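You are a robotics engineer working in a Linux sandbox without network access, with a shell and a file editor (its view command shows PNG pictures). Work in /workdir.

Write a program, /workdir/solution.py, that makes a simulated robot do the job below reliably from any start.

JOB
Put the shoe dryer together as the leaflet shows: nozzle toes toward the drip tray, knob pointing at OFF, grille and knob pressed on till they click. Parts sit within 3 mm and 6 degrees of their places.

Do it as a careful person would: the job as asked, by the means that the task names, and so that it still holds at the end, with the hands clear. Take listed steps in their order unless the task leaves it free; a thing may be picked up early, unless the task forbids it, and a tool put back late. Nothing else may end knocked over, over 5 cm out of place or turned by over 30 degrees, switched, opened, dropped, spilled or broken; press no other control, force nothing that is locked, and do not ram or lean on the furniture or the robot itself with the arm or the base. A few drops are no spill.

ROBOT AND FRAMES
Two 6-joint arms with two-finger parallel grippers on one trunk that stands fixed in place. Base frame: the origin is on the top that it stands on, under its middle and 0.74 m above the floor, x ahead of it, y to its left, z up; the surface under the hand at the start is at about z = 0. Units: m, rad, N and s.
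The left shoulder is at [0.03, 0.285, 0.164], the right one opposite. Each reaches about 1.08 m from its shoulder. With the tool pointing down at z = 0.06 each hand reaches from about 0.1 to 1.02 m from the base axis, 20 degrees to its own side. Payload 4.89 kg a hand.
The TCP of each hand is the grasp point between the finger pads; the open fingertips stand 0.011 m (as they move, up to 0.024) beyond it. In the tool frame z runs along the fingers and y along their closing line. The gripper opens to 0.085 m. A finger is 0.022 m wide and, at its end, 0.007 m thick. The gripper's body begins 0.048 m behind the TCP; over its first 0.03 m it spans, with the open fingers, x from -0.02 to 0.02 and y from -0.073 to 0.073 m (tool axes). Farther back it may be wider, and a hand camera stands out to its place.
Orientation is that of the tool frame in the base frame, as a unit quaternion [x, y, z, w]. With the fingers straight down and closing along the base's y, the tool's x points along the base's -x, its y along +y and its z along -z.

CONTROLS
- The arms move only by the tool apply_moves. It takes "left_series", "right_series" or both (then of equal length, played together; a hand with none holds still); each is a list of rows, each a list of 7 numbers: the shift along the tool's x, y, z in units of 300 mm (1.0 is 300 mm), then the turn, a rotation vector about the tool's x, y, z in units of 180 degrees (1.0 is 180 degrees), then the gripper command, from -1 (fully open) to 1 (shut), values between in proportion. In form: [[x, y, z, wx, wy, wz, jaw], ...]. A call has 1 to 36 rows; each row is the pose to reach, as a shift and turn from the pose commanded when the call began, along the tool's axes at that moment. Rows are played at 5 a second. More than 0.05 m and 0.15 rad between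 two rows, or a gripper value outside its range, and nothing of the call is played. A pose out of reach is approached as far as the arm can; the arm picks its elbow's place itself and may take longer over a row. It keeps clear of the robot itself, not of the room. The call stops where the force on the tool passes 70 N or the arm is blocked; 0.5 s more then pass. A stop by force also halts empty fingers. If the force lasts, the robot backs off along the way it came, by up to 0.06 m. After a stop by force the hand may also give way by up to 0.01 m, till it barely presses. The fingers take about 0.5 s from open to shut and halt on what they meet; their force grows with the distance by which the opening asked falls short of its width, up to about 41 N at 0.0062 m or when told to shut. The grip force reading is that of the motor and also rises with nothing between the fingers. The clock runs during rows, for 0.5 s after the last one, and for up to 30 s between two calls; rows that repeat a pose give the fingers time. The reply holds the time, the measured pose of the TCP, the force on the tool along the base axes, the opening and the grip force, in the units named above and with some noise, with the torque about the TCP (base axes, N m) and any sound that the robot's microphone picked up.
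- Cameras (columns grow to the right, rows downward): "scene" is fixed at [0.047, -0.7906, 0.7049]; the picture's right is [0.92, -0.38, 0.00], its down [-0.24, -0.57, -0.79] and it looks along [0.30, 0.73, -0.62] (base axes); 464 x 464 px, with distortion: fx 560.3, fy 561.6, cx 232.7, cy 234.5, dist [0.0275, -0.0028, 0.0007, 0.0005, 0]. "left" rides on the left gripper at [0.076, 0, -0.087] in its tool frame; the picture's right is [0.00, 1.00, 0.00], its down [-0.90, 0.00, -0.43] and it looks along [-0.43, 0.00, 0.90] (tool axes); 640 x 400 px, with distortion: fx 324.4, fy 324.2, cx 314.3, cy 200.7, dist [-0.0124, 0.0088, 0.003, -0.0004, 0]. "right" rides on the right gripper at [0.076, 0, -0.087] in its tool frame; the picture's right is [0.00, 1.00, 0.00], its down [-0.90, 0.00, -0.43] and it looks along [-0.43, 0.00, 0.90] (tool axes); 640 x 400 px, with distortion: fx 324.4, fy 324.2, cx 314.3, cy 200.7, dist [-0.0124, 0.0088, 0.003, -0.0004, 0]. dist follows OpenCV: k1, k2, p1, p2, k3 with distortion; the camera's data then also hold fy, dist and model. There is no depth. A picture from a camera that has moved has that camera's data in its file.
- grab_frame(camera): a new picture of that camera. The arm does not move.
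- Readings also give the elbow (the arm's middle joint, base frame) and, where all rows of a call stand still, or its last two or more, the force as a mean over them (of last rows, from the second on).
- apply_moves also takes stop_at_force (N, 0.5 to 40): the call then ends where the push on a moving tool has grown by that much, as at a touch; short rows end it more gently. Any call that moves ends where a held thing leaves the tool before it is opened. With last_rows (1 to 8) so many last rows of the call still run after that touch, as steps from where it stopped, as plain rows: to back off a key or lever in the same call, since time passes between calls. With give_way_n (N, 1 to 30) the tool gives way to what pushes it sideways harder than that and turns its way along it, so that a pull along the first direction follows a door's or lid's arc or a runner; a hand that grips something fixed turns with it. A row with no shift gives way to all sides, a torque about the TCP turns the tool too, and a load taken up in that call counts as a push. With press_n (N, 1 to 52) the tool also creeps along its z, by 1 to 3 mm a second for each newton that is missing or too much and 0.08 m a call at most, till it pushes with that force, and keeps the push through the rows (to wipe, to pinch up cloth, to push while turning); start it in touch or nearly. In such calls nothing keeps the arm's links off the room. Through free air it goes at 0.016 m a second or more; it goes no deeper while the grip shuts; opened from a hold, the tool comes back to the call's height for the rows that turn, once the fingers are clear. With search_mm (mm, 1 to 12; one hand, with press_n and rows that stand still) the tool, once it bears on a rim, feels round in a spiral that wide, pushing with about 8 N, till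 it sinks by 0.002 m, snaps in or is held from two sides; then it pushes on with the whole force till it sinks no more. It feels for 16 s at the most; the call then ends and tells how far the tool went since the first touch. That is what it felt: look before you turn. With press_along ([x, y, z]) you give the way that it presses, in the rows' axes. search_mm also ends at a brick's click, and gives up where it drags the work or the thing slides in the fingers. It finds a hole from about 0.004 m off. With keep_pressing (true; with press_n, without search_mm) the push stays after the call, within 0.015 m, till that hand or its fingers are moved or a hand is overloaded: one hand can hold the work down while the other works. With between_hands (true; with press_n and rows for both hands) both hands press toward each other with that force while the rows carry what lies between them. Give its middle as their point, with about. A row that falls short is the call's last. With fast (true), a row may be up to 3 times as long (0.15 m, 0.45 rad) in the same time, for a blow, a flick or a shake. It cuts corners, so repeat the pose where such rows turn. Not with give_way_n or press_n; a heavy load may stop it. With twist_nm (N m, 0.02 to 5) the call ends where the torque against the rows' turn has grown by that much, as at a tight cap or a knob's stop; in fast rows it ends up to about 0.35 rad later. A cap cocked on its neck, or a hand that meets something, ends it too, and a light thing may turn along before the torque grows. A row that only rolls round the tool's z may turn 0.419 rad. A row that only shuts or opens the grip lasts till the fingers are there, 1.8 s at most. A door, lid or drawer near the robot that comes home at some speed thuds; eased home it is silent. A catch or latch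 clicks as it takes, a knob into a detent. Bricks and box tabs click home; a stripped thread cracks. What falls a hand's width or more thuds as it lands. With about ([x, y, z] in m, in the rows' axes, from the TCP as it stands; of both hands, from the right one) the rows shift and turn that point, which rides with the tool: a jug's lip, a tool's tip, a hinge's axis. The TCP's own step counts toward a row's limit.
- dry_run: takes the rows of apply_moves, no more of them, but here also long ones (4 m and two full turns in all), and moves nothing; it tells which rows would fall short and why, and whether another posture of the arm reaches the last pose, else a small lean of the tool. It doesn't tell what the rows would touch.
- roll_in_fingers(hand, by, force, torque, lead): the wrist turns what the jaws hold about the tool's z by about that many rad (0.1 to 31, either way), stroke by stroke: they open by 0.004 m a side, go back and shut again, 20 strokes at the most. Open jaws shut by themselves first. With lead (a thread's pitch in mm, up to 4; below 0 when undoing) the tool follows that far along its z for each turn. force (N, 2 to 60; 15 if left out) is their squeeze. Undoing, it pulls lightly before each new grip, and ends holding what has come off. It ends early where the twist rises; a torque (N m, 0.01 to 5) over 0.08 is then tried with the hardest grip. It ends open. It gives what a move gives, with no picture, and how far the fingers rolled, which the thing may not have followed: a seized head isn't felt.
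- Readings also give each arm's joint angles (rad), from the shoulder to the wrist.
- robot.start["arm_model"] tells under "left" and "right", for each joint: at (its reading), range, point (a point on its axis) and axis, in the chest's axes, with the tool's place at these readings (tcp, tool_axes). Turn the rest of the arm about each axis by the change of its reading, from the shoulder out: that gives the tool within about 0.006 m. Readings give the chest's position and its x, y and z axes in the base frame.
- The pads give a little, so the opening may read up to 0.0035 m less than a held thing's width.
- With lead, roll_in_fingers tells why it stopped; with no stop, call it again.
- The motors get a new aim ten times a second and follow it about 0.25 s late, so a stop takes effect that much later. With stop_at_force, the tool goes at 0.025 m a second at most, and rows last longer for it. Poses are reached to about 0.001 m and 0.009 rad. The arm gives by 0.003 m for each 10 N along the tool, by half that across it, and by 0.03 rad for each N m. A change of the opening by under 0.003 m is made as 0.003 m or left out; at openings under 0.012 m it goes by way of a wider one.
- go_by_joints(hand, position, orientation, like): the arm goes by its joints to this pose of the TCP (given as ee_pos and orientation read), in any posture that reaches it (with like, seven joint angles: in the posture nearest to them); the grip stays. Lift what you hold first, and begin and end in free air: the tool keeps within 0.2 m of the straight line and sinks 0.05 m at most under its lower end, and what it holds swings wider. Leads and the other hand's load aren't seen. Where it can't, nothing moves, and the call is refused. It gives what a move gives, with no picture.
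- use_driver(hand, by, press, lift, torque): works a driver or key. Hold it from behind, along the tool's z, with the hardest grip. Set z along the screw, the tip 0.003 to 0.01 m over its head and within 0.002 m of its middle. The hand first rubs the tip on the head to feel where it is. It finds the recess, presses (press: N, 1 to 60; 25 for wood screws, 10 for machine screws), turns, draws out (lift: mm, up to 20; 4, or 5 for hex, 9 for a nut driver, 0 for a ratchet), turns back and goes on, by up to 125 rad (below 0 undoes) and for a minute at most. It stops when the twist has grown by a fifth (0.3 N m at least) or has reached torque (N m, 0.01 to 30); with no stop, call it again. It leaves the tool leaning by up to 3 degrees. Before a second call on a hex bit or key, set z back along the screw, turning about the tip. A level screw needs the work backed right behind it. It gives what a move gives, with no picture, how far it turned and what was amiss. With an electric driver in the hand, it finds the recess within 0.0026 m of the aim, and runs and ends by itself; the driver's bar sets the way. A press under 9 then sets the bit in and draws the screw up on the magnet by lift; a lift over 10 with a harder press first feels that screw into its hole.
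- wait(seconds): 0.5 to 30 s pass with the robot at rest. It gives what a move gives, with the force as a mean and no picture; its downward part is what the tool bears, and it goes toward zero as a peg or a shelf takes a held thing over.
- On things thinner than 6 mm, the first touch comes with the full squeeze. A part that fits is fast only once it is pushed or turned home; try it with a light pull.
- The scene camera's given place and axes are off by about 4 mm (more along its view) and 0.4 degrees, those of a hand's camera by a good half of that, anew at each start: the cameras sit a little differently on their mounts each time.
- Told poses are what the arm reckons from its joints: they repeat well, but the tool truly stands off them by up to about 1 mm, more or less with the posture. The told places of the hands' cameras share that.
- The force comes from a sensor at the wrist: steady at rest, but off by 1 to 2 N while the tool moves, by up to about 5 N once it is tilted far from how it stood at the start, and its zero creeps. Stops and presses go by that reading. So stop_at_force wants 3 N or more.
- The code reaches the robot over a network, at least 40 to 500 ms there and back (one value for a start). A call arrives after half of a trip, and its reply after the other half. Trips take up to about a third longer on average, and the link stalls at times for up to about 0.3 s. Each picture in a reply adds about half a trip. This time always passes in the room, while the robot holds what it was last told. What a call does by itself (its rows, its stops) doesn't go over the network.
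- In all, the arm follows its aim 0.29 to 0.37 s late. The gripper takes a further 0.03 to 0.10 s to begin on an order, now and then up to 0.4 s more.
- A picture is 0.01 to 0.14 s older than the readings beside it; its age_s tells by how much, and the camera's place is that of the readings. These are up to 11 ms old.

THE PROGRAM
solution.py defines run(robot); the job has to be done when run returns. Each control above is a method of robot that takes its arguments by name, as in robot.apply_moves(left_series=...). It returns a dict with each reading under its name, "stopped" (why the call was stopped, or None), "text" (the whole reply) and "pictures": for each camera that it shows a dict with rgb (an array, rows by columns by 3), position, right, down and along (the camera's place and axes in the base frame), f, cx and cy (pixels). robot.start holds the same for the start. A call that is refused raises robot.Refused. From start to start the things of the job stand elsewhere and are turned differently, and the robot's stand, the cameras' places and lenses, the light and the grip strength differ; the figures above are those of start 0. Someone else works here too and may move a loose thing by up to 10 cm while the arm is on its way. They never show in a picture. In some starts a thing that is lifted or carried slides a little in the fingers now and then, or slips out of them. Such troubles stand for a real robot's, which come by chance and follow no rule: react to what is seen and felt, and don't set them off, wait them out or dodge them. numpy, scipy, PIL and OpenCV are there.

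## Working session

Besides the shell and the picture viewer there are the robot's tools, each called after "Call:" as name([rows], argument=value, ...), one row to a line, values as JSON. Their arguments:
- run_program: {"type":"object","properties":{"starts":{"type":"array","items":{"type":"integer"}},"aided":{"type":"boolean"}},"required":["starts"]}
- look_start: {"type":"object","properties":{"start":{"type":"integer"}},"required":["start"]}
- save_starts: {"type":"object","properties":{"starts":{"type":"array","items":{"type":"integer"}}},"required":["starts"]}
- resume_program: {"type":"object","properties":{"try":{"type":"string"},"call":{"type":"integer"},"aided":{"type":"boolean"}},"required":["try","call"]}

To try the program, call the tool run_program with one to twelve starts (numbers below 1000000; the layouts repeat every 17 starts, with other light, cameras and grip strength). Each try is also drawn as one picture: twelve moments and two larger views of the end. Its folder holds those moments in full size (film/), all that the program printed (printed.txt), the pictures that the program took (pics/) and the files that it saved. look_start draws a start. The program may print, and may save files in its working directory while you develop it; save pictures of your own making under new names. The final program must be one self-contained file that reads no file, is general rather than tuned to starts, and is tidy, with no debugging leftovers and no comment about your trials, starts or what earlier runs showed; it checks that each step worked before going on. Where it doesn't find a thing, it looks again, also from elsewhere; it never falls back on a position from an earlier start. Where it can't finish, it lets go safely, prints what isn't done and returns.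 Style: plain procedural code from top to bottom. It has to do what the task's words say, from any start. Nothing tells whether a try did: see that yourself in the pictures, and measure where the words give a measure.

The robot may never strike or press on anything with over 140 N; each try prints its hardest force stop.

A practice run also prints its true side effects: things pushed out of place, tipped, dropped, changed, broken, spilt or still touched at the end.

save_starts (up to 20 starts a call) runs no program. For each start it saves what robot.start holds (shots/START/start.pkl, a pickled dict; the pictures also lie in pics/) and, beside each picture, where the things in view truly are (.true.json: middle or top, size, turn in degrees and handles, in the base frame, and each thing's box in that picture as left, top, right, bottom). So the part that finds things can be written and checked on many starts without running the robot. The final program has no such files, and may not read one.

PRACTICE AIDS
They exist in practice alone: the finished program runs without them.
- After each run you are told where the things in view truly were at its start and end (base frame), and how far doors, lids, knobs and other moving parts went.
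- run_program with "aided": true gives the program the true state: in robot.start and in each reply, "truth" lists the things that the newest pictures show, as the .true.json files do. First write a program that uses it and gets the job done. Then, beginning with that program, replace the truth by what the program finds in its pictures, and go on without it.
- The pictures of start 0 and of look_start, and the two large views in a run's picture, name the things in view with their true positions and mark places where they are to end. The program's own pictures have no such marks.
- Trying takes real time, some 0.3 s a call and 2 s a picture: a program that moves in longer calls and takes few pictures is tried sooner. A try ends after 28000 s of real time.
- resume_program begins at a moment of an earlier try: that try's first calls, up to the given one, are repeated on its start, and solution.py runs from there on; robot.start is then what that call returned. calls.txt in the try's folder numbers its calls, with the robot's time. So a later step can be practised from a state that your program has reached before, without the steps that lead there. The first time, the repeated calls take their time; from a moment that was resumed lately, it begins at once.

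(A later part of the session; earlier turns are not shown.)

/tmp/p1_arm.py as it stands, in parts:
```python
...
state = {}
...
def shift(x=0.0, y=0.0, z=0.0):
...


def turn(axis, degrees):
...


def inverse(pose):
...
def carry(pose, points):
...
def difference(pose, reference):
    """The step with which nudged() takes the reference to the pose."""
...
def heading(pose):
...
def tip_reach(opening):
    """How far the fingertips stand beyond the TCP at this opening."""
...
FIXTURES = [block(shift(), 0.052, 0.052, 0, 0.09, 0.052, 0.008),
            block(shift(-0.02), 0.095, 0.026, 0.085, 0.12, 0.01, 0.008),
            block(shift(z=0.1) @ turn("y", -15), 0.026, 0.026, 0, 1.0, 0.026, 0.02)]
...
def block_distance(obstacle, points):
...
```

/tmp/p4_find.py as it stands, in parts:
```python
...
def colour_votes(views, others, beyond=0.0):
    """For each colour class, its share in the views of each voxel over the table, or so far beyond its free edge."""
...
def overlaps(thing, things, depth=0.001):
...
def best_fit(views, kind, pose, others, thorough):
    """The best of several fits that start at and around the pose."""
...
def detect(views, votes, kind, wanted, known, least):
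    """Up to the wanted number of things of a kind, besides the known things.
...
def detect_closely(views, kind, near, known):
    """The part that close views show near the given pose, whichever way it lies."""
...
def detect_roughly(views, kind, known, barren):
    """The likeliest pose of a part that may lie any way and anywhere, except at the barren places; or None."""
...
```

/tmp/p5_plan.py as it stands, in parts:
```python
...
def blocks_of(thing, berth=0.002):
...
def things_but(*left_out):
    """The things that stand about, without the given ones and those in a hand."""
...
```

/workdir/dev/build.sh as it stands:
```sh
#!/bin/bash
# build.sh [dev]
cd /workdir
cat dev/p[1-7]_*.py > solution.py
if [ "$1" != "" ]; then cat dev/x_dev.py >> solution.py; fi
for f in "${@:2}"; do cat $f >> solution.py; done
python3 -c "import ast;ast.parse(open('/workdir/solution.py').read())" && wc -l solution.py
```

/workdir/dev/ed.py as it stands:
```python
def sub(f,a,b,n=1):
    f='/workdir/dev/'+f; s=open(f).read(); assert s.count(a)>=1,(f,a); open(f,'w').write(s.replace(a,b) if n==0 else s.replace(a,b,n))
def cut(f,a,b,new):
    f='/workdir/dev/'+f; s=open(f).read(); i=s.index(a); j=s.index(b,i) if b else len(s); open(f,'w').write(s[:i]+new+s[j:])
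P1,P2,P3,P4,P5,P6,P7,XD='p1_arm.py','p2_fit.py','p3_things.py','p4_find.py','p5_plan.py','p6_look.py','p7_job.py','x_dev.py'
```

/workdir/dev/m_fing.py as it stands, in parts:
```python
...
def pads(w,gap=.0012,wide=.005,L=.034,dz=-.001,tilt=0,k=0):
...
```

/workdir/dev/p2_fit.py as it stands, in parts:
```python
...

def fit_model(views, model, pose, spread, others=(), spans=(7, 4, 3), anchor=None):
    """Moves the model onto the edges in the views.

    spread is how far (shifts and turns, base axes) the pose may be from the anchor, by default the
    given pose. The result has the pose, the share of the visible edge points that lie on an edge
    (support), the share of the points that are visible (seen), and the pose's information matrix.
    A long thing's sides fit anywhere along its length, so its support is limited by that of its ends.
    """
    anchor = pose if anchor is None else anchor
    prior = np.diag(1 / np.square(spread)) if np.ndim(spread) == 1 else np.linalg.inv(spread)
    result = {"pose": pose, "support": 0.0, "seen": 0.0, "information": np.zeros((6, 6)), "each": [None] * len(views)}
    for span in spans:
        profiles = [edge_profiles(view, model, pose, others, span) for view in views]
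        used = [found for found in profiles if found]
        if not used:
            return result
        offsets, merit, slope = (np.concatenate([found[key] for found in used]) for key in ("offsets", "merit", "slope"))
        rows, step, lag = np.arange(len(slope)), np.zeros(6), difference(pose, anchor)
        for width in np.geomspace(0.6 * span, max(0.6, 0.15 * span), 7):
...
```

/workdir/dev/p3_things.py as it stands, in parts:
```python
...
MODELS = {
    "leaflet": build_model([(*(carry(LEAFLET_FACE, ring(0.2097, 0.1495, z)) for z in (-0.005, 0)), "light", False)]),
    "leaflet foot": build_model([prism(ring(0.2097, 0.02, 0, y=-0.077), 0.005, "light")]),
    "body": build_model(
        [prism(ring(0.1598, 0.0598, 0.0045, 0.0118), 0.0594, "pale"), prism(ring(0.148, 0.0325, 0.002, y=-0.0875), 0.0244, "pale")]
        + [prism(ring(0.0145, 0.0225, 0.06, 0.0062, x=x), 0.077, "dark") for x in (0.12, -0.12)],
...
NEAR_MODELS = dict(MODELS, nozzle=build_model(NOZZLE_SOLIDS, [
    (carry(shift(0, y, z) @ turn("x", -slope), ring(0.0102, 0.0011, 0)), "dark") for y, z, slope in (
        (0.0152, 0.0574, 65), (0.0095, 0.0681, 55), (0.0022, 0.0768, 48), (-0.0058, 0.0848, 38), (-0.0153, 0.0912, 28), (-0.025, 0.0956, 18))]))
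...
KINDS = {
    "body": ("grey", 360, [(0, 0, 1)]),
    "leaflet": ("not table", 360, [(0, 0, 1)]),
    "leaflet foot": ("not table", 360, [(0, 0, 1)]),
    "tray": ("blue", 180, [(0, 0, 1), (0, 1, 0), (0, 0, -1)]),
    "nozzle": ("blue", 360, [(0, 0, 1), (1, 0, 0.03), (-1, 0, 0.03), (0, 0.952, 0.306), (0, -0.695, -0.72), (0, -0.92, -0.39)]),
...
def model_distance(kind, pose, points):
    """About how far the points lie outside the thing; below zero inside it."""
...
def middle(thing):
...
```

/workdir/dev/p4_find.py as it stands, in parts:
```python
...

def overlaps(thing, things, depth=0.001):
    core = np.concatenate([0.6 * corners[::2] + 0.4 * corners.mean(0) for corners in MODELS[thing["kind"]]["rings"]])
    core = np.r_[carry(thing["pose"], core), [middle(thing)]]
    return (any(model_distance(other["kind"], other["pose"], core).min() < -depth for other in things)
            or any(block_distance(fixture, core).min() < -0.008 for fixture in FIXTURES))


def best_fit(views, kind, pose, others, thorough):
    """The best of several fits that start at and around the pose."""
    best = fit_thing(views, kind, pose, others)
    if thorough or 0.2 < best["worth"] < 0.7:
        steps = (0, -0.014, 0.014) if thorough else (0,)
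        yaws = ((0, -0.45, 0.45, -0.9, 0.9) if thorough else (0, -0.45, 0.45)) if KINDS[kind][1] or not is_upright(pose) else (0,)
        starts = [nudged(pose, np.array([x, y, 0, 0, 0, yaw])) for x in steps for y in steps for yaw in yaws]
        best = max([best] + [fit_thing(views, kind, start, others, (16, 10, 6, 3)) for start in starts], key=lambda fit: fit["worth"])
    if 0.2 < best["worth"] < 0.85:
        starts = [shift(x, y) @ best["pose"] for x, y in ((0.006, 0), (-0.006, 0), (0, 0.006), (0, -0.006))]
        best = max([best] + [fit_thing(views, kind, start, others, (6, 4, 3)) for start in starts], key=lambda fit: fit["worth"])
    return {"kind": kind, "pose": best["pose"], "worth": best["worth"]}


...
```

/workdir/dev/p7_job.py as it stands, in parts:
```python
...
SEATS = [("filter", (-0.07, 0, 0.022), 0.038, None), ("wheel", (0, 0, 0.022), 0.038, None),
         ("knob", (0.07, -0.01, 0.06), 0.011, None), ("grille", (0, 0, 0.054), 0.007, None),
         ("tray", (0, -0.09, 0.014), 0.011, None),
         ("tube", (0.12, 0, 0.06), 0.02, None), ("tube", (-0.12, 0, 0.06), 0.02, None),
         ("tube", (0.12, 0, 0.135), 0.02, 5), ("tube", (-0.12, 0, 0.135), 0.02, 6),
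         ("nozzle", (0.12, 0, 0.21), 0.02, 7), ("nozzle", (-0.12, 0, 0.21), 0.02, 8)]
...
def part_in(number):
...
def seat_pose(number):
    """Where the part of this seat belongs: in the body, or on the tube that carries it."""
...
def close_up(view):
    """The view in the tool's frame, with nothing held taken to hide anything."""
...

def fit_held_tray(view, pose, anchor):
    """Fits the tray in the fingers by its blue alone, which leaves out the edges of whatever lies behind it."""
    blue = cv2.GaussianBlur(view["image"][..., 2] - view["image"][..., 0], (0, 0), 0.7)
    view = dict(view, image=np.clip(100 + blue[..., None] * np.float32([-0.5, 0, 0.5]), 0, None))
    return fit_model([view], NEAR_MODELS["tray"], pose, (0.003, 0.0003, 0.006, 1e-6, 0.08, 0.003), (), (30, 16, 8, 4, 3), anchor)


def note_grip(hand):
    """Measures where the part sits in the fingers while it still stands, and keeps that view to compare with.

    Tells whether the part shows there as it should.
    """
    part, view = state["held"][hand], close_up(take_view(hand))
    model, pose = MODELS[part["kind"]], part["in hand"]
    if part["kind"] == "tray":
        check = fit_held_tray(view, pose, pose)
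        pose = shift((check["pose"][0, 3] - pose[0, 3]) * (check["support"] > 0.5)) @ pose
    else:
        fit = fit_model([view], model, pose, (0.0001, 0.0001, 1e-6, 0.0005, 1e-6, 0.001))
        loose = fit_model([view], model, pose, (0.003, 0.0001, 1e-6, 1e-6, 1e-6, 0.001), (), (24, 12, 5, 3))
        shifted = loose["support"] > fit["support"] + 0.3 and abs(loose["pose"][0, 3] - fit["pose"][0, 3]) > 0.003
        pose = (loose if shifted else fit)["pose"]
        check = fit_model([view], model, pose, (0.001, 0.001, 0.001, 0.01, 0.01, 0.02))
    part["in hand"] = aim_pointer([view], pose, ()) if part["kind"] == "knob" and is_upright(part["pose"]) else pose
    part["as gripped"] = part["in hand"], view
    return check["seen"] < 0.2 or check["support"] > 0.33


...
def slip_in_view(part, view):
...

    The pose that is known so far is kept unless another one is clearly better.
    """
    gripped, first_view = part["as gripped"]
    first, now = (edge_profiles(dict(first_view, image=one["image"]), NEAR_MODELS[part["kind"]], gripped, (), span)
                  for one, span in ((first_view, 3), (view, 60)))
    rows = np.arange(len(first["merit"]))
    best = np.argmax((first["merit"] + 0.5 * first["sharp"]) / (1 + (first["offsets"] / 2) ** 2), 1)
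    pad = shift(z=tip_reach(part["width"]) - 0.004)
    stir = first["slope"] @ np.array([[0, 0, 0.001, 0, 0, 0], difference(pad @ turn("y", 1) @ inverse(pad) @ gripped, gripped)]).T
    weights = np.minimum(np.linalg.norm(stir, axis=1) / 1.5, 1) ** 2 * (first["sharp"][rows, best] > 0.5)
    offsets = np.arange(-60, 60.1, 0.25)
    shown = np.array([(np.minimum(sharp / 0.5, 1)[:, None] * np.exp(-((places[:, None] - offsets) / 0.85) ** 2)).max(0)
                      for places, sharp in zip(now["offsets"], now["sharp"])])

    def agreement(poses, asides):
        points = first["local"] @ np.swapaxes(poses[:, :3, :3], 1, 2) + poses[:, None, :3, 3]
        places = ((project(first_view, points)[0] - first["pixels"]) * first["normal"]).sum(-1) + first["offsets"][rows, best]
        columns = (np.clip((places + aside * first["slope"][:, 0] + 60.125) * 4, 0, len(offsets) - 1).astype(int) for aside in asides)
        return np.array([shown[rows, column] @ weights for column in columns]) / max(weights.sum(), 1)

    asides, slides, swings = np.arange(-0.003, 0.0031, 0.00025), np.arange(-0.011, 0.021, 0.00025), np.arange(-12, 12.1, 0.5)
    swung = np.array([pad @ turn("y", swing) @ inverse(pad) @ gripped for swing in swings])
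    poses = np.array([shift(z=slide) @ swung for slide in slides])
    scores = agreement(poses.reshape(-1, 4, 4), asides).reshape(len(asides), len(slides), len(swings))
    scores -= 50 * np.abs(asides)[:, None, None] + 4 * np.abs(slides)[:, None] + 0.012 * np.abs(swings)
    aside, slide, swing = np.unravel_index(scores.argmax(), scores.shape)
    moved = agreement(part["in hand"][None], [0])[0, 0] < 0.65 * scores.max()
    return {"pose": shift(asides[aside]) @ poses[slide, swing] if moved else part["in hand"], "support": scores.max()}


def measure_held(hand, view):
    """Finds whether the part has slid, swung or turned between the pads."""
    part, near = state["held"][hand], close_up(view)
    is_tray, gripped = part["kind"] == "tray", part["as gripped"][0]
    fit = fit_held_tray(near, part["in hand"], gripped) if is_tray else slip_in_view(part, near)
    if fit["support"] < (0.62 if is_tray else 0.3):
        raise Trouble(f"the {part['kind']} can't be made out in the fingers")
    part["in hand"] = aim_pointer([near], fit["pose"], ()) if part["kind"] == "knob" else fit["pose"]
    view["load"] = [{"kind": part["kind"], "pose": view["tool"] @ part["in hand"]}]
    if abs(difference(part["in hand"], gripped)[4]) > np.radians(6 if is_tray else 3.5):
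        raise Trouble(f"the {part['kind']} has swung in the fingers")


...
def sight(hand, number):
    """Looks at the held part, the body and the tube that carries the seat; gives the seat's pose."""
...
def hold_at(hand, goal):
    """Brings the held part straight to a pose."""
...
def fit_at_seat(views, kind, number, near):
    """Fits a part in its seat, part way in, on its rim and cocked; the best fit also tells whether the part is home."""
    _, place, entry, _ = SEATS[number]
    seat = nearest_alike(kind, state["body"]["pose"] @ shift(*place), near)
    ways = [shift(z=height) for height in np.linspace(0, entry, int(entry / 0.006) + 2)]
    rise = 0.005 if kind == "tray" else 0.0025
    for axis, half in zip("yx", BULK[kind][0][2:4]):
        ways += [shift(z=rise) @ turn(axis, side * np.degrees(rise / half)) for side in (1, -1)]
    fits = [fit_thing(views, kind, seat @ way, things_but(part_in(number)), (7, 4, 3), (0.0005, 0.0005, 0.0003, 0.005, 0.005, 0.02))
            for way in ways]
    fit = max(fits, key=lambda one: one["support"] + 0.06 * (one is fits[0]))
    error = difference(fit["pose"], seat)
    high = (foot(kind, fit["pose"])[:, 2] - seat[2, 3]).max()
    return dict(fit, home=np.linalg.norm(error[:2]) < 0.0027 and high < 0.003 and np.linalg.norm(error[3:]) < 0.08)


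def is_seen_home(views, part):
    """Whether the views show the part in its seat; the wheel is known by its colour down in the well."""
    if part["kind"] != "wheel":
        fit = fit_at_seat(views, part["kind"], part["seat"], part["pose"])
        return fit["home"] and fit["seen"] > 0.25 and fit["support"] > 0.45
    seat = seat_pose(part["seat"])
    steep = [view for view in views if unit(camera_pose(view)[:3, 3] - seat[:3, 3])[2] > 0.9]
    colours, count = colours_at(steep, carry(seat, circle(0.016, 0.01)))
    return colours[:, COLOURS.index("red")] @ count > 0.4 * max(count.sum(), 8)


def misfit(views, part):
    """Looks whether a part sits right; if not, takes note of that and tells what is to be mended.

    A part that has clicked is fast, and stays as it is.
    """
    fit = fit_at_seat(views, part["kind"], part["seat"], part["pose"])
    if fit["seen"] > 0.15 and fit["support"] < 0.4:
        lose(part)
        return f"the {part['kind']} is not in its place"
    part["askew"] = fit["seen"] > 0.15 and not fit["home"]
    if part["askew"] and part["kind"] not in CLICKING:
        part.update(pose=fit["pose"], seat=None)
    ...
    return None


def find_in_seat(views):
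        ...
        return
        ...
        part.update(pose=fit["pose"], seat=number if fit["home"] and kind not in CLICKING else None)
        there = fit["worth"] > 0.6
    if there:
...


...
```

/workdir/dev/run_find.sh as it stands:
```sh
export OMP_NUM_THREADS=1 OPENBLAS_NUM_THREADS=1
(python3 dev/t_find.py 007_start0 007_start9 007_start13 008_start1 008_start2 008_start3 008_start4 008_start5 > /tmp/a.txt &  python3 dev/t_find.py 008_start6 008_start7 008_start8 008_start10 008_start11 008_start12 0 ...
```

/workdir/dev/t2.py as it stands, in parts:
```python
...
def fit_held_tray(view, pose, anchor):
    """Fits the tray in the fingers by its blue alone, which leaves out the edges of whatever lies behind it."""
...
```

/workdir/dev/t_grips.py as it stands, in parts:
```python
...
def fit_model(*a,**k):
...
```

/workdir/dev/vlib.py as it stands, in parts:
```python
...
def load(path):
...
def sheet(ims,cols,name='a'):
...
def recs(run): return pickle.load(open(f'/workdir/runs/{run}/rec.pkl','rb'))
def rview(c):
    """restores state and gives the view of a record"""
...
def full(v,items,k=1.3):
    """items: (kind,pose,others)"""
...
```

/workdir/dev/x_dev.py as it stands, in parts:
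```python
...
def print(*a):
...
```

```bash
cd /workdir; export OMP_NUM_THREADS=1 OPENBLAS_NUM_THREADS=1; sed -n 175,336p dev/p4_find.py
```

```text
def discounted(view, kind, known):
    """The view, with little weight left to the pixels that owe the colour of this kind to one of the known things."""
    colour, classes = KINDS[kind][0], colour_classes(view).copy()
    mask = np.zeros(classes.shape[:2], np.uint8)
    for thing in known:
        model = MODELS[thing["kind"]]
        alike = KINDS[thing["kind"]][0] in (colour, "not table")
        for patch in model["rings"] if alike else model["dark patches"] if kind == "filter" or colour == "dark" else ():
            pixels, depths = project(view, carry(thing["pose"], patch))
            if depths.min() > 0.02:
                cv2.fillConvexPoly(mask, cv2.convexHull(np.round(pixels).astype(np.int32)), 1)
    classes[cv2.dilate(mask, np.ones((7, 7), np.uint8)) > 0] *= 0.3
    return dict(view, classes=classes)


def tumbled_hints(views, kind, spots, others):
    """Poses in any attitude in which the thing's colour fills its shape and ends around it, climbed to from the spots."""
    model = MODELS[kind]
    cloud = chance.uniform(-1, 1, (4000, 3)) * (model["half"] + 0.013)
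    distance = model_distance(kind, shift(*-model["middle"]), cloud)
    probes = np.r_[cloud[distance < 0.001][:60], cloud[(distance > 0.004) & (distance < 0.013)][:90]]

    def score(turns, places):
        points = probes @ np.swapaxes(turns, 1, 2) + places[:, None]
        colours = colours_at(views, points.reshape(-1, 3), others)[0][:, COLOURS.index(KINDS[kind][0])].reshape(len(places), -1)
        return (colours * (points[..., 2] > -0.002))[:, :60].mean(1) - 0.7 * colours[:, 60:].mean(1)

    places = spots[chance.integers(len(spots), size=1500)]
    turns = Rotation.from_quat(chance.normal(size=(len(places), 4))).as_matrix()
    scores = score(turns, places)
    for count, step, rounds in ((360, 1.0, 6), (150, 0.6, 14), (60, 0.3, 25), (24, 0, 0)):
        chosen = []
        for k in np.argsort(-scores):
            gaps = np.linalg.norm(places[chosen] - places[k], axis=1)
            along, aside = turns[chosen, :, 2] @ turns[k, :, 2], turns[chosen, :, 0] @ turns[k, :, 0]
            alike = (gaps < 0.01) & (along > 0.94) & ((np.abs(aside) > 0.9) | (KINDS[kind][1] == 0))
            if len(chosen) < count and (gaps < 0.035).sum() < count / 2 and not alike.any():
                chosen.append(k)
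        turns, places, scores = turns[chosen], places[chosen], scores[chosen]
        for _ in range(rounds):
            jog = step * chance.normal(size=(len(places), 6)) * chance.choice([0.4, 1.0], (len(places), 1))
            new_turns = Rotation.from_rotvec(0.3 * jog[:, 3:]).as_matrix() @ turns
            new_places = places + np.einsum("nij,nj->ni", turns, jog[:, :3] * (0.005 + 0.2 * model["half"]))
            new_scores = score(new_turns, new_places)
            better = new_scores > scores
            turns[better], places[better], scores[better] = new_turns[better], new_places[better], new_scores[better]
    poses = np.tile(np.eye(4), (len(places), 1, 1))
    poses[:, :3, :3], poses[:, :3, 3] = turns, places - turns @ model["middle"]
    return poses[scores > 0.1]


def fit_tumbled(views, kind, starts, others, patience):
    """The best fit in any attitude: from the starts, then from the better fits turned over, laid to rest or jogged."""
    centre, ups = shift(*MODELS[kind]["middle"]), KINDS[kind][2]
    fits = [fit_thing(views, kind, start, others, (12, 6, 3), FREE) for start in starts]
    for attempt in range(patience):
        fits.sort(key=lambda fit: -fit["evidence"] if fit["worth"] > 0.7 else -fit["worth"])
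        if attempt > 60 and fits[0]["worth"] > 0.82:
            break
        pose = fits[int(chance.exponential(2 + attempt / 40)) % len(fits)]["pose"] @ centre
        jog = chance.normal(size=6) * [0.004, 0.004, 0.009, 0.06, 0.06, 0.06]
        if attempt % 3 == 0:
            pose = pose @ turn("xy"[attempt % 2], chance.choice([0, 45, -45, 90, -90, 180, 180])) @ turn("z", 45 * chance.integers(8))
        elif attempt % 3 == 1:
            up = ups[chance.integers(len(ups)) if attempt % 2 else 0]
            pose[:3, :3] = (turn("z", chance.uniform(0, 360)) @ resting(kind, up))[:3, :3]
        else:
            jog[3:] *= 5
        fits.append(fit_thing(views, kind, nudged(pose, jog) @ inverse(centre), others, (20, 12, 6, 3), FREE))
    return fits[0]


def levelled(kind, pose):
    """The pose made level about the thing's middle, either way up, and set on the table if it is close to it."""
    centre = shift(*MODELS[kind]["middle"])
    lean = Rotation.align_vectors([UP * np.sign(pose[2, 2])], [pose[:3, 2]])[0].as_rotvec()
    pose = nudged(pose @ centre, np.r_[0, 0, 0, lean]) @ inverse(centre)
    low = carry(pose, MODELS[kind]["corners"])[:, 2].min()
    return shift(z=-low * (low < 0.006)) @ pose


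def detect_closely(views, kind, near, known):
    """The part that close views show near the given pose, whichever way it lies."""
    views = [discounted(view, kind, known) for view in views]
    centre = shift(*MODELS[kind]["middle"])
    spots = (near @ centre)[:3, 3] + chance.normal(size=(200, 3)) * 0.01
    fit = fit_tumbled(views, kind, [near, *tumbled_hints(views, kind, spots, known)], known, 500)
    pose = fit["pose"]
    if kind == "filter" and pose[2, 2] < 0:
        pose = pose @ centre @ turn("y", 180) @ inverse(centre)
    if abs(pose[2, 2]) > (0.96 if kind == "knob" else 0.998):
        pose = fit_thing(views, kind, levelled(kind, pose), known, (4, 3), STANDING)["pose"]
    return {"kind": kind, "pose": pose, "worth": fit["worth"]}


def detect_roughly(views, kind, known, barren):
    """The likeliest pose of a part that may lie any way and anywhere, except at the barren places; or None."""
    views = [discounted(view, kind, known) for view in views]
    votes = colour_votes(views, known, 0.06)[KINDS[kind][0]]
    blobs = gaussian_filter(votes, (0.6, 1.6, 1.6)) - 0.7 * gaussian_filter(votes, (0, 6, 6))
    for place in barren:
        blobs[np.linalg.norm(VOXELS[..., :2] - place[:2], axis=-1) < 0.04] = 0
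    hints = tumbled_hints(views, kind, VOXELS.reshape(-1, 3)[np.argsort(-blobs.ravel())[:1500]], known)
    hints = [pose for pose in hints if all(np.linalg.norm(carry(pose, MODELS[kind]["middle"]) - place) > 0.03 for place in barren)]
    fit = hints and fit_tumbled(views, kind, hints, known, 150)
    return fit["pose"] if fit and fit["worth"] > 0.45 else None


def detect_leaflet(views, body, least):
    """The leaflet, if the views show it, found by the straight foot of its board."""
    hints = sorted(likely_poses(colour_votes(views, [body]), "leaflet foot", (0, 0, 1)), key=lambda hint: -hint[0])
    fits = [fit_thing(views, "leaflet", pose @ shift(x), [body]) for _, pose in hints[:8] for x in np.arange(-0.04, 0.05, 0.02)]
    found = [{"kind": "leaflet", "pose": fit["pose"], "worth": fit["support"] * ramp(fit["seen"], 0.1, 0.25)} for fit in fits]
    return sorted((one for one in found if one["worth"] > least), key=lambda one: -one["worth"])[:1]


# ---------------------------------------------------------------- calibrating the hand cameras

PAD_FRAME = np.array([[0, 0, 1, 0], [0, -1, 0, 0], [1, 0, 0, 0], [0, 0, 0, 1.0]])
PADS = build_model([prism(ring(0.0171, 0.0025, 0.0112, x=-0.0094, y=y), 0.0113, "pale") for y in (0.0467, -0.0467)])


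def fit_pads(views):
    """A view of the open fingers against a blurred background, and the pads' pose as it shows them."""
    still = dict(views[0], image=np.median([view["image"] for view in views], 0))
    starts = [still["tool"] @ shift(x, y, z) @ PAD_FRAME for x in (-0.003, 0, 0.003) for y in (-0.003, 0, 0.003)
              for z in (-0.003, 0, 0.003)]
    fits = [fit_model([still], PADS, start, [0.003] * 3 + [0.006] * 3, None, (8, 4, 3)) for start in starts]
    return still, max(fits, key=lambda fit: fit["support"])["pose"]


def calibrate(hand, views, body, others):
    """Corrects the camera's place on the hand, from views of the body and of the open finger pads.

    Gives the body's pose as this camera now sees it, and how well the views agree with it.
    """
    still, pads = fit_pads(views)
    pads = inverse(camera_pose(still)) @ pads
    for spans in ((12, 7, 4, 3), (4, 3)):
        mount = state["mount"][hand]
        normal = np.diag(1 / np.square([0.003] * 3 + [0.005] * 3 + [0.01, 0.01, 0.03]))
        pull = -normal @ np.r_[difference(mount, state["told mount"][hand]), 0, 0, 0]
        sightings = [(view, body, fit_model([view], MODELS["body"], body, [0.004] * 3 + [0.015] * 3, others, spans),
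                      [4e-4, 4e-4, 5e-4, 0.004, 0.004, 0.001]) for view in views]
        sightings.append((still, still["tool"] @ PAD_FRAME,
                          fit_model([still], PADS, camera_pose(still) @ pads, [0.003] * 3 + [0.006] * 3, None, (3, 3)),
                          [1e-4] * 3 + [0.008] * 3))
        for view, pose, fit, noise in sightings:
            if fit["support"] > 0.65 and fit["seen"] > 0.4:
                axes, lever = view["tool"][:3, :3], pose[:3, 3] - camera_pose(view)[:3, 3]
                slope = np.zeros((6, 9))
                slope[:3, :3] = slope[3:, 3:6] = -axes
                slope[:3, 3:6] = -np.cross(axes.T, lever).T
                slope[[0, 1, 5], [6, 7, 8]] = view is not still
                weight = np.linalg.inv(np.linalg.inv(fit["information"] + np.eye(6)) + np.diag(np.square(noise)))
                normal += slope.T @ weight @ slope
                pull += slope.T @ weight @ difference(fit["pose"], pose)
        step = np.linalg.solve(normal, pull)
        state["mount"][hand] = nudged(mount, step[:6])
        body = nudged(body, np.array([step[6], step[7], 0, 0, 0, step[8]]))
    return body, fit_model(views, MODELS["body"], body, STANDING, others, (3,))["support"]
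```

```bash
cd /workdir; export OMP_NUM_THREADS=1 OPENBLAS_NUM_THREADS=1; cat > dev/e.py <<'EOF'
exec(open('/workdir/dev/vlib.py').read())
def P_(P): return f"{np.round(P[:3,3]*1000,1).tolist()} yaw {heading(P):.1f} up {P[2,:3].round(2)}"
R=recs('024_start50'); ims=[]
for ks in ((52,),(53,54,55),(58,59,60),(66,67,68)):
    V=[rview(R[k]) for k in ks]
    state['things']=[t for t in state['things'] if t['kind']!='tray']
    print(ks,[(t['centre'],t['foot_top_z'],t['tilt']) for t in R[ks[-1]]['truth'] if 'tray' in t['name']])
    f=fit_at_seat(V,'tray',4,seat_pose(4)); print('  seat',f['home'],round(f['support'],2),round(f['seen'],2),round(f['worth'],2))
    if len(ks)>1:
        t0=time.time(); d=detect(V,colour_votes(V,things_but()),'tray',1,things_but(),.45); print('  detect',[(P_(x['pose']),round(x['worth'],2)) for x in d])
        P=detect_roughly(V,'tray',things_but(),[]); print('  rough',P is not None and P_(P))
        if P is not None:
            o=detect_closely(V,'tray',P,things_but()); print('  close',P_(o['pose']),round(o['worth'],2),overlaps(o,things_but(),.004),time.time()-t0)
            ims+=[full(v,[('tray',o['pose'],things_but())],1) for v in V]
sheet(ims,3)
D=pickle.load(open('/workdir/dev/tray.pkl','rb'))
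for run,seq in D:
    if run=='018_start44' and len(seq)==2:
        v=rview(seq[1][1]); P=state['held'][v['hand']]['in hand']; pad=shift(z=.02)
        for a in (-24,-12,0,12,24):
            f=fit_held_tray(close_up(v),pad@turn('y',a)@inverse(pad)@P,P); print(a,round(f['support'],2),round(f['seen'],2),np.degrees(difference(f['pose'],P)[4]).round(1))
EOF
python3 dev/e.py
```

```text
(52,) [([0.327, 0.116, 0.031], [0.014, 0.049], 3)]
  seat False 0.4 0.76 0.4
(53, 54, 55) [([0.327, 0.116, 0.031], [0.014, 0.049], 3)]
  seat False 0.51 0.6 0.51
  detect []
  rough [327.6, 114.6, 21.6] yaw 90.7 up [ 0.05 -0.04  1.  ]
  close [327.6, 114.6, 21.6] yaw -89.3 up [-0.05  0.04  1.  ] 0.89 False 15.91694951057434
(58, 59, 60) [([0.327, 0.115, 0.031], [0.014, 0.048], 3)]
  seat False 0.47 1.0 0.47
  detect []
  rough [324.9, 113.9, 21.9] yaw 90.9 up [0.04 0.1  0.99]
  close [328.0, 114.0, 22.7] yaw -89.2 up [-0.05  0.06  1.  ] 0.85 False 16.673534393310547
(66, 67, 68) [([0.328, 0.112, 0.031], [0.014, 0.048], 3)]
  seat False 0.41 1.0 0.41
  detect []
  rough [330.6, 111.1, 22.0] yaw -89.5 up [-0.05  0.15  0.99]
  close [328.9, 111.2, 21.0] yaw -89.4 up [-0.05  0.06  1.  ] 0.91 True 15.884886503219604
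-24 0.59 0.3 1.3
-12 0.63 0.34 4.3
0 0.59 0.3 1.7
12 0.59 0.32 7.8
24 0.62 0.33 5.6
```

```bash
cd /workdir; export OMP_NUM_THREADS=1 OPENBLAS_NUM_THREADS=1; cat > dev/e.py <<'EOF'
exec(open('/workdir/dev/vlib.py').read())
D=pickle.load(open('/workdir/dev/tray.pkl','rb')); ims=[]
for run,seq in D:
    if run in('018_start44','019_start49') and len(seq)==2:
        v=rview(seq[1][1]); P=state['held'][v['hand']]['in hand']; pad=shift(z=.02); v['load']=[]
        print(seq[1][1]['truth'] and [t for t in seq[1][1]['truth'] if 'tray' in t['name']], v['tool'].round(3))
        f=fit_held_tray(close_up(v),P,P)
        ims+=[full(v,[('tray',v['tool']@Q,())],1) for Q in (P,f['pose'])]
sheet(ims,2)
EOF
python3 dev/e.py
```

```text
[{'name': 'drip tray', 'centre': [0.248, -0.046, 0.113], 'size': [0.26, 0.045, 0.022], 'yaw': -93.0, 'tilt': 18, 'foot_top_z': [0.064, 0.163]}] [[-0.051 -0.999 -0.015  0.225]
 [-0.999  0.051  0.012 -0.091]
 [-0.011  0.015 -1.     0.155]
 [ 0.     0.     0.     1.   ]]
[{'name': 'drip tray', 'centre': [0.241, -0.015, 0.121], 'size': [0.26, 0.045, 0.022], 'yaw': 89.0, 'tilt': 9, 'foot_top_z': [0.089, 0.153]}] [[-0.023 -1.     0.002  0.219]
 [-1.     0.023  0.001 -0.063]
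 [-0.001 -0.002 -1.     0.156]
 [ 0.     0.     0.     1.   ]]
```

View /workdir/pics/a.png

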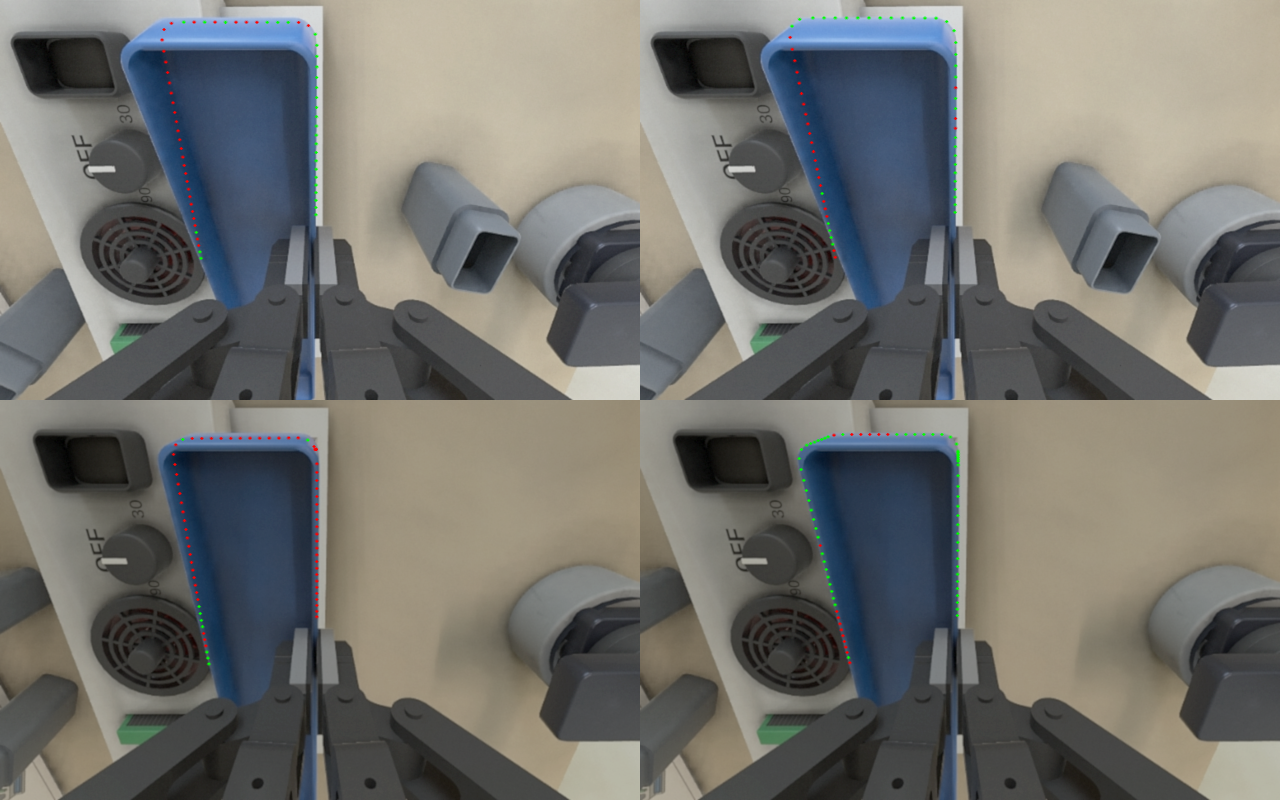

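```bash
cd /workdir; export OMP_NUM_THREADS=1 OPENBLAS_NUM_THREADS=1; grep -n "def block_distance" -A12 dev/p1_arm.py; grep -n "anchor" dev/p*.py | grep -v p2_fit; cat > dev/t2.py <<'EOF'
exec(open('/workdir/dev/ed.py').read())
cut(P7,'def fit_held_tray(','def note_grip(','''def swung(part, pose, angle):
    """A pose in the fingers, turned about the line between the pads."""
    pad = shift(z=tip_reach(part["width"]) - 0.004)
    return pad @ turn("y", angle) @ inverse(pad) @ pose


def fit_held_tray(part, view, swings):
    """Fits the tray in the fingers by its blue alone, which leaves out the edges of whatever lies behind it."""
    blue = cv2.GaussianBlur(view["image"][..., 2] - view["image"][..., 0], (0, 0), 0.7)
    view = dict(view, image=np.clip(100 + blue[..., None] * np.float32([-0.5, 0, 0.5]), 0, None))
    fits = [fit_model([view], NEAR_MODELS["tray"], swung(part, part["in hand"], swing), (0.003, 0.0003, 0.006, 1e-6, 0.08, 0.003),
                      (), (30, 16, 8, 4, 3)) for swing in swings]
    return max(fits, key=lambda fit: fit["support"] + 0.04 * (fit is fits[0]))


''')
sub(P7,'fit_held_tray(view, pose, pose)','fit_held_tray(part, view, (0,))')
sub(P7,'fit_held_tray(near, part["in hand"], gripped)','fit_held_tray(part, near, (0, 8, -8, 16, -16, 24, -24))')
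sub(P7,'''    pad = shift(z=tip_reach(part["width"]) - 0.004)
    stir = first["slope"] @ np.array([[0, 0, 0.001, 0, 0, 0], difference(pad @ turn("y", 1) @ inverse(pad) @ gripped, gripped)]).T''',
'''    stir = first["slope"] @ np.array([[0, 0, 0.001, 0, 0, 0], difference(swung(part, gripped, 1), gripped)]).T''')
sub(P7,'''    swung = np.array([pad @ turn("y", swing) @ inverse(pad) @ gripped for swing in swings])
    poses = np.array([shift(z=slide) @ swung for slide in slides])''','''    turned = np.array([swung(part, gripped, swing) for swing in swings])
    poses = np.array([shift(z=slide) @ turned for slide in slides])''')
sub(P7,'(0.62 if is_tray else 0.3)','(0.65 if is_tray else 0.3)')
sub(P2,', others=(), spans=(7, 4, 3), anchor=None):',', others=(), spans=(7, 4, 3)):')
sub(P2,'''    spread is how far (shifts and turns, base axes) the pose may be from the anchor, by default the
    given pose. The result has the pose, the share of the visible edge points that lie on an edge
    (support), the share of the points that are visible (seen), and the pose's information matrix.
''','''    spread is how far (shifts and turns, base axes) the pose may be from the given one. The result has the
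    pose, the share of the visible edge points that lie on an edge (support), the share of the points that
    are visible (seen), and the pose's information matrix.
''')
sub(P2,'''    anchor = pose if anchor is None else anchor
    prior = np.diag(1 / np.square(spread)) if np.ndim(spread) == 1 else np.linalg.inv(spread)
''','''    anchor, prior = pose, np.diag(1 / np.square(spread))
''')
cut(P4,'def overlaps(','def best_fit(','''def overlaps(thing, things, depth=0.001):
    """Whether the thing's core lies in another thing or in the robot; the body's bay and the tray are hollow."""
    core = np.concatenate([0.6 * corners[::2] + 0.4 * corners.mean(0) for corners in MODELS[thing["kind"]]["rings"]])
    core = np.r_[carry(thing["pose"], core), [middle(thing)]]
    gaps = [block_distance(fixture, core).min() + 0.008 for fixture in FIXTURES]
    for other in things:
        if other["kind"] == "body":
            gaps += [block_distance(piece, core).min() + depth for piece in blocks_of(other, 0)]
        elif other["kind"] != "tray" or KINDS[thing["kind"]][0] == "blue":
            gaps.append(model_distance(other["kind"], other["pose"], core).min() + depth)
    return min(gaps) < 0


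''')
EOF
python3 dev/t2.py; python3 dev/t_tray.py 1 | grep -v start66
```

```text
200:def block_distance(obstacle, points):
201-    pose, half, rounding, berth = obstacle
202-    over = np.abs((points - pose[:3, 3]) @ pose[:3, :3]) - half
203-    flat = over[..., :2] + rounding
204-    flat = np.linalg.norm(np.maximum(flat, 0), axis=-1) + np.minimum(flat.max(-1), 0) - rounding
205-    high = over[..., 2]
206-    return np.hypot(np.maximum(flat, 0), np.maximum(high, 0)) + np.minimum(np.maximum(flat, high), 0) - berth
207-
208-
209-def ball_distance(points, radii, balls):
210-    """For each row of points, the least gap between their balls and the given ones."""
211-    square = (points ** 2).sum(-1)[..., None] + (balls[..., None, :, :3] ** 2).sum(-1)
212-    square = square - 2 * points @ np.swapaxes(balls[..., :3], -1, -2)
dev/p7_job.py:64:def fit_held_tray(view, pose, anchor):
dev/p7_job.py:68:    return fit_model([view], NEAR_MODELS["tray"], pose, (0.003, 0.0003, 0.006, 1e-6, 0.08, 0.003), (), (30, 16, 8, 4, 3), anchor)
018_start34 4 40n:x0.4,lo-0,hi-0,t0 41s:x0.2,lo-0,hi3,t0 42s:x0.8,lo-1,hi3,t2
018_start41 5 44n:x0.1,lo-0,hi0,t0 48f:x1.7,lo-1,hi-1,t1
018_start44 2 40n:x-0.3,lo-0,hi0,t0 TROUBLE has swung i
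018_start46 4 44n:x0.2,lo-0,hi0,t0 45s:x0.2,lo0,hi3,t0 46s:x-0.7,lo3,hi-0,t1
019_start39 12 41n:x0.1,lo-0,hi0,t0 48f:x0.1,lo-2,hi8,t0
019_start49 2 40n:x0.2,lo-0,hi0,t0 TROUBLE has swung i 41s:x-0.2,lo3,hi-0,t9
021_start68 4 67n:x-0.1,lo-0,hi-0,t0 68s:x-0.1,lo4,hi-1,t2 69s:x0.1,lo3,hi-1,t3
021_start69 4 51n:x-0.5,lo-0,hi-0,t0 54f:x-2.5,lo-1,hi-0,t0
024_start50 5 47n:x54.1,lo-0,hi-0,t0 TROUBLE can't be ma 48s:x53.9,lo1,hi0,t0 TROUBLE can't be ma 49s:x54.3,lo1,hi1,t0 TROUBLE can't be ma 50f:x54.0,lo-0,hi-5,t2 TROUBLE can't be ma 51f:x54.0,lo1,hi-12,t3
024_start50 1 57n:x53.3,lo0,hi-4,t3
024_start50 1 65n:x49.2,lo-1,hi-11,t13
024_start72 8 57n:x0.0,lo-0,hi-0,t0 58s:x-0.3,lo3,hi-2,t3
024_start73 26 44n:x0.9,lo-0,hi0,t0 TROUBLE can't be ma 52f:x0.1,lo-1,hi8,t4 67f:x0.3,lo-2,hi-8,t4 68f:x0.1,lo2,hi-9,t4
024_start73 4 74n:x0.9,lo-0,hi0,t0 75s:x-0.3,lo0,hi3,t1 76s:x-0.3,lo3,hi-1,t1
grip 72 mean [0.67 0.5  0.17 0.6  0.57] p90 [1.58 1.15 0.28 2.1  1.86] max [4.8 1.6 1.5 3.1 5.4]
held 224 mean [0.4  0.39 0.56 0.67 0.84] p90 [0.8  0.78 1.09 1.54 1.64] max [2.5 2.1 4.2 4.3 8.7]
```

```bash
cd /workdir; export OMP_NUM_THREADS=1 OPENBLAS_NUM_THREADS=1; cat > dev/e.py <<'EOF'
exec(open('/workdir/dev/vlib.py').read())
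A=[];B=[]
for d in sorted(glob.glob('/workdir/runs/0[12]*/rec.pkl')):
    run=d.split('/')[-2]
    if run<'018': continue
    R=recs(run); k=0
    while k<len(R):
        c=R[k]; tr=[t for t in c['state']['things'] if t['kind']=='tray' and t.get('seat')==4]; ks=[]
        if tr and c['tag']=='fill_seat' and not any(t.get('seat')==5 for t in c['state']['things']): ks=[k]; O=A
        elif tr and c['tag'].startswith('inspect'):
            ks=[k]; O=B
            while ks[-1]+1<len(R) and len(ks)<3 and R[ks[-1]+1]['tag'].startswith('inspect'): ks.append(ks[-1]+1)
        if ks:
            V=[rview(R[j]) for j in ks]; t=[t for j in ks for t in R[j]['truth'] or [] if 'tray' in t['name']]
            p=part_in(4); f=fit_at_seat(V,'tray',4,p['pose'])
            if t: O.append((round(f['support'],2),round(f['seen'],2),int(f['home']),int(t[0]['foot_top_z'][1]<.039),run[1:3]+run[9:],k))
            k=ks[-1]
        k+=1
for O in (A,B):
    O.sort(); print(len(O),*[' '.join(map(str,x))+';' for x in O[:14]]); print('  disagree',[x for x in O if x[2]!=x[3]],'min seen',min(x[1] for x in O))
EOF
python3 dev/e.py
```

```text
37 0.4 0.76 0 0 2450 52; 0.88 0.74 0 1 2473 78; 0.93 0.74 1 1 1949 57; 0.93 0.75 1 1 1841 49; 0.93 0.75 1 1 2169 55; 0.94 0.31 1 1 2168 71; 0.94 0.74 1 1 1953 51; 0.95 0.34 1 1 2470 57; 0.95 0.67 1 1 1939 53; 0.95 0.74 1 1 1848 46; 0.95 0.75 1 1 2455 69; 0.96 0.34 1 1 1846 48; 0.96 0.35 1 1 1836 48; 0.96 0.75 1 1 1963 55;
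  disagree [(np.float64(0.88), 0.74, 0, 1, '2473', 78), (np.float64(0.96), 0.78, 0, 1, '1844', 62), (np.float64(0.97), 0.75, 0, 1, '1838', 50), (np.float64(0.98), 0.74, 0, 1, '2166', 104)] min seen 0.31
47 0.45 1.0 0 0 2450 119; 0.47 0.6 0 0 2450 61; 0.51 0.6 0 0 2450 53; 0.86 0.57 1 1 2166 135; 0.87 0.58 1 1 1939 84; 0.88 0.57 1 1 1838 116; 0.88 0.58 1 1 2462 96; 0.91 0.58 1 1 1837 89; 0.91 0.58 1 1 2472 96; 0.91 0.58 1 1 2475 94; 0.91 0.59 1 1 1845 81; 0.92 0.57 1 1 2167 82; 0.92 0.58 1 1 1834 82; 0.92 0.58 1 1 1835 77;
  disagree [] min seen 0.57
```

```bash
cd /workdir; export OMP_NUM_THREADS=1 OPENBLAS_NUM_THREADS=1; cat > dev/t2.py <<'EOF'
exec(open('/workdir/dev/ed.py').read())
sub(P7,'''the best fit also tells whether the part is home."""''','''the best fit tells whether it is there, and home."""''')
sub(P7,'''    return dict(fit, home=np.linalg.norm(error[:2]) < 0.0027 and high < 0.003 and np.linalg.norm(error[3:]) < 0.08)
''','''    there = fit["support"] > (0.68 if kind == "tray" else 0.42)
    return dict(fit, there=there, home=there and np.linalg.norm(error[:2]) < 0.0027 and high < 0.003 and np.linalg.norm(error[3:]) < 0.08)
''')
sub(P7,'''fit["home"] and fit["seen"] > 0.25 and fit["support"] > 0.45''','''fit["home"] and fit["seen"] > 0.25''')
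sub(P7,'''fit["seen"] > 0.15 and fit["support"] < 0.4:''','''fit["seen"] > 0.15 and not fit["there"]:''')
sub(P7,'''there = fit["worth"] > 0.6''','''there = fit["there"] and fit["worth"] > 0.6''')
EOF
python3 dev/t2.py; cat > dev/x_tray.py <<'EOF'

# ---- experiment: the tray alone, first let go at a wrong place
import os, random
SEATS[:] = [SEATS[4]]
_insert = insert; _DONE = []
def insert(hand, number):
    if _DONE: return _insert(hand, number)
    _DONE.append(1)
    n = len(open('/tmp/xcount').read()) if os.path.exists('/tmp/xcount') else random.SystemRandom().randrange(99)
    try: open('/tmp/xcount', 'a').write('x')
    except Exception: pass
    dx, dy, yaw = [(0.006, 0, 0), (0, -0.006, 0), (-0.025, 0, 0), (0.06, 0, 0), (0, -0.012, 4), (0, -0.022, 0)][n % 6]
    print('misplace', dx, dy, yaw)
    seat = sight(hand, number)
    off = state['body']['pose'][:3, :3] @ [dx, dy, 0]
    hold_at(hand, shift(*off[:2], 0.016) @ seat @ turn('z', yaw))
EOF
bash dev/build.sh dev dev/x_tray.py; (bash dev/run_find.sh 2>&1 | tail -32 | cut -c1-170)
```

```text
2420 solution.py
start0 bo 0.76 | le 0.82 3.8/-0.0 | cal 0.99 | cal 1.00 | [0.538 0.69  0.631] | tr 0.89 | (extra 0.30) | no 0.94 | no 0.98 | wh 0.98 | fi 0.81 19.8/-0.2 LY !!! | gr 0.80 
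start9 bo 0.58 3.0/0.3 | le 0.68 | cal 0.99 | cal 0.99 | [0.638 0.688 0.531] | tr 0.91 | no 0.94 | no 0.95 | wh 0.97 | fi 0.89 | gr 0.89 | (extra 0.44) | tu 0.89 | tu 0.9
start13 bo 0.75 2.7/-0.0 | le 0.61 | cal 0.99 | cal 0.99 | [0.638 0.69  0.531] | tr 0.83 2.2/0.1 | (extra 0.32) | no 0.96 | no 0.99 | wh 0.98 | fi 0.72 | (extra 0.37) | g
start1 bo 0.73 | le 0.74 | cal 0.99 | cal 0.99 | [0.64  0.69  0.531] | tr 0.88 2.6/0.3 | (extra 0.30) | no 0.98 | no 0.92 | wh 0.99 | fi 0.81 | gr 0.91 | (extra 0.35) | t
start2 bo 0.59 2.9/-0.1 | le 0.92 2.6/0.0 | cal 0.99 | cal 0.99 | [0.538 0.69  0.629] | tr 0.94 | (extra 0.32) | no 0.98 | no 0.97 | wh 0.98 | (extra 0.55) | fi 0.87 | (e
start3 bo 0.68 2.4/-0.2 | le 1.00 4.1/0.2 !!! | cal 0.99 | cal 1.00 | [0.538 0.69  0.631] | tr 0.92 | no 0.98 | no 0.91 | wh 0.95 | fi 0.86 | gr 0.85 | (extra 0.38) | tu 
start4 bo 0.63 2.3/0.6 | le 0.81 | cal 0.99 | cal 0.99 | [0.54  0.69  0.629] | tr 0.85 | (extra 0.32) | no 0.89 | no 0.92 | wh 0.96 | (extra 0.51) | fi 0.81 | gr 0.89 | (
start5 bo 0.62 | le 0.65 5.1/0.1 !!! | cal 0.99 | cal 0.99 | [0.638 0.69  0.529] | tr 0.90 2.1/-0.4 | (extra 0.32) | no 0.96 | no 0.98 | wh 0.96 | (extra 0.47) | fi 0.78 
start6 bo 0.78 2.5/-0.2 | le 1.00 | cal 1.00 | cal 0.99 | [0.538 0.69  0.631] | tr 0.81 | (extra 0.34) | no 0.91 | no 0.98 | wh 0.96 | fi 0.80 | gr 0.82 | (extra 0.34) | 
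start7 bo 0.67 3.4/0.0 | le 0.76 4.6/0.1 !!! | cal 0.99 | cal 0.99 | [0.538 0.69  0.631] | tr 0.86 | (extra 0.31) | no 0.99 | no 0.94 | wh 0.93 | (extra 0.55) | fi 0.77 |
start8 bo 0.75 4.2/0.4 !!! | le 0.73 4.2/0.3 !!! | cal 0.99 | cal 0.99 | [0.59  0.69  0.581] | tr 0.87 3.9/0.5 | no 0.86 | no 0.86 | wh 0.95 | fi 0.74 | (extra 0.56) | gr
start10 bo 0.63 3.4/-0.5 | le 0.56 3.8/0.4 | cal 0.99 | cal 0.99 | [0.538 0.69  0.631] | tr 0.91 2.1/0.1 | no 0.95 | no 0.98 | wh 0.97 | fi 0.86 | gr 0.80 | (extra 0.35) 
start11 bo 0.72 | le 0.96 2.6/-0.3 | cal 0.93 | cal 0.98 | [0.538 0.69  0.629] | tr 0.85 | no 0.97 | no 0.87 | wh 0.96 | fi 0.67 | (extra 0.41) | gr 0.79 | (extra 0.30) |
start12 bo 0.58 2.7/0.4 | le 0.55 4.1/0.3 !!! | cal 0.99 | cal 0.98 | [0.69  0.688 0.481] | tr 0.94 | (extra 0.30) | no 0.96 | no 0.94 | wh 0.97 | fi 0.92 0.4/3.5 LY | (e
start16 bo 0.74 2.1/-0.3 | le 0.96 2.6/-0.1 | cal 0.99 | cal 0.97 | [0.638 0.74  0.531] | tr 0.91 | no 0.96 | no 0.91 | wh 0.96 | fi 0.78 | gr 0.93 | (extra 0.47) | tu 0.
```

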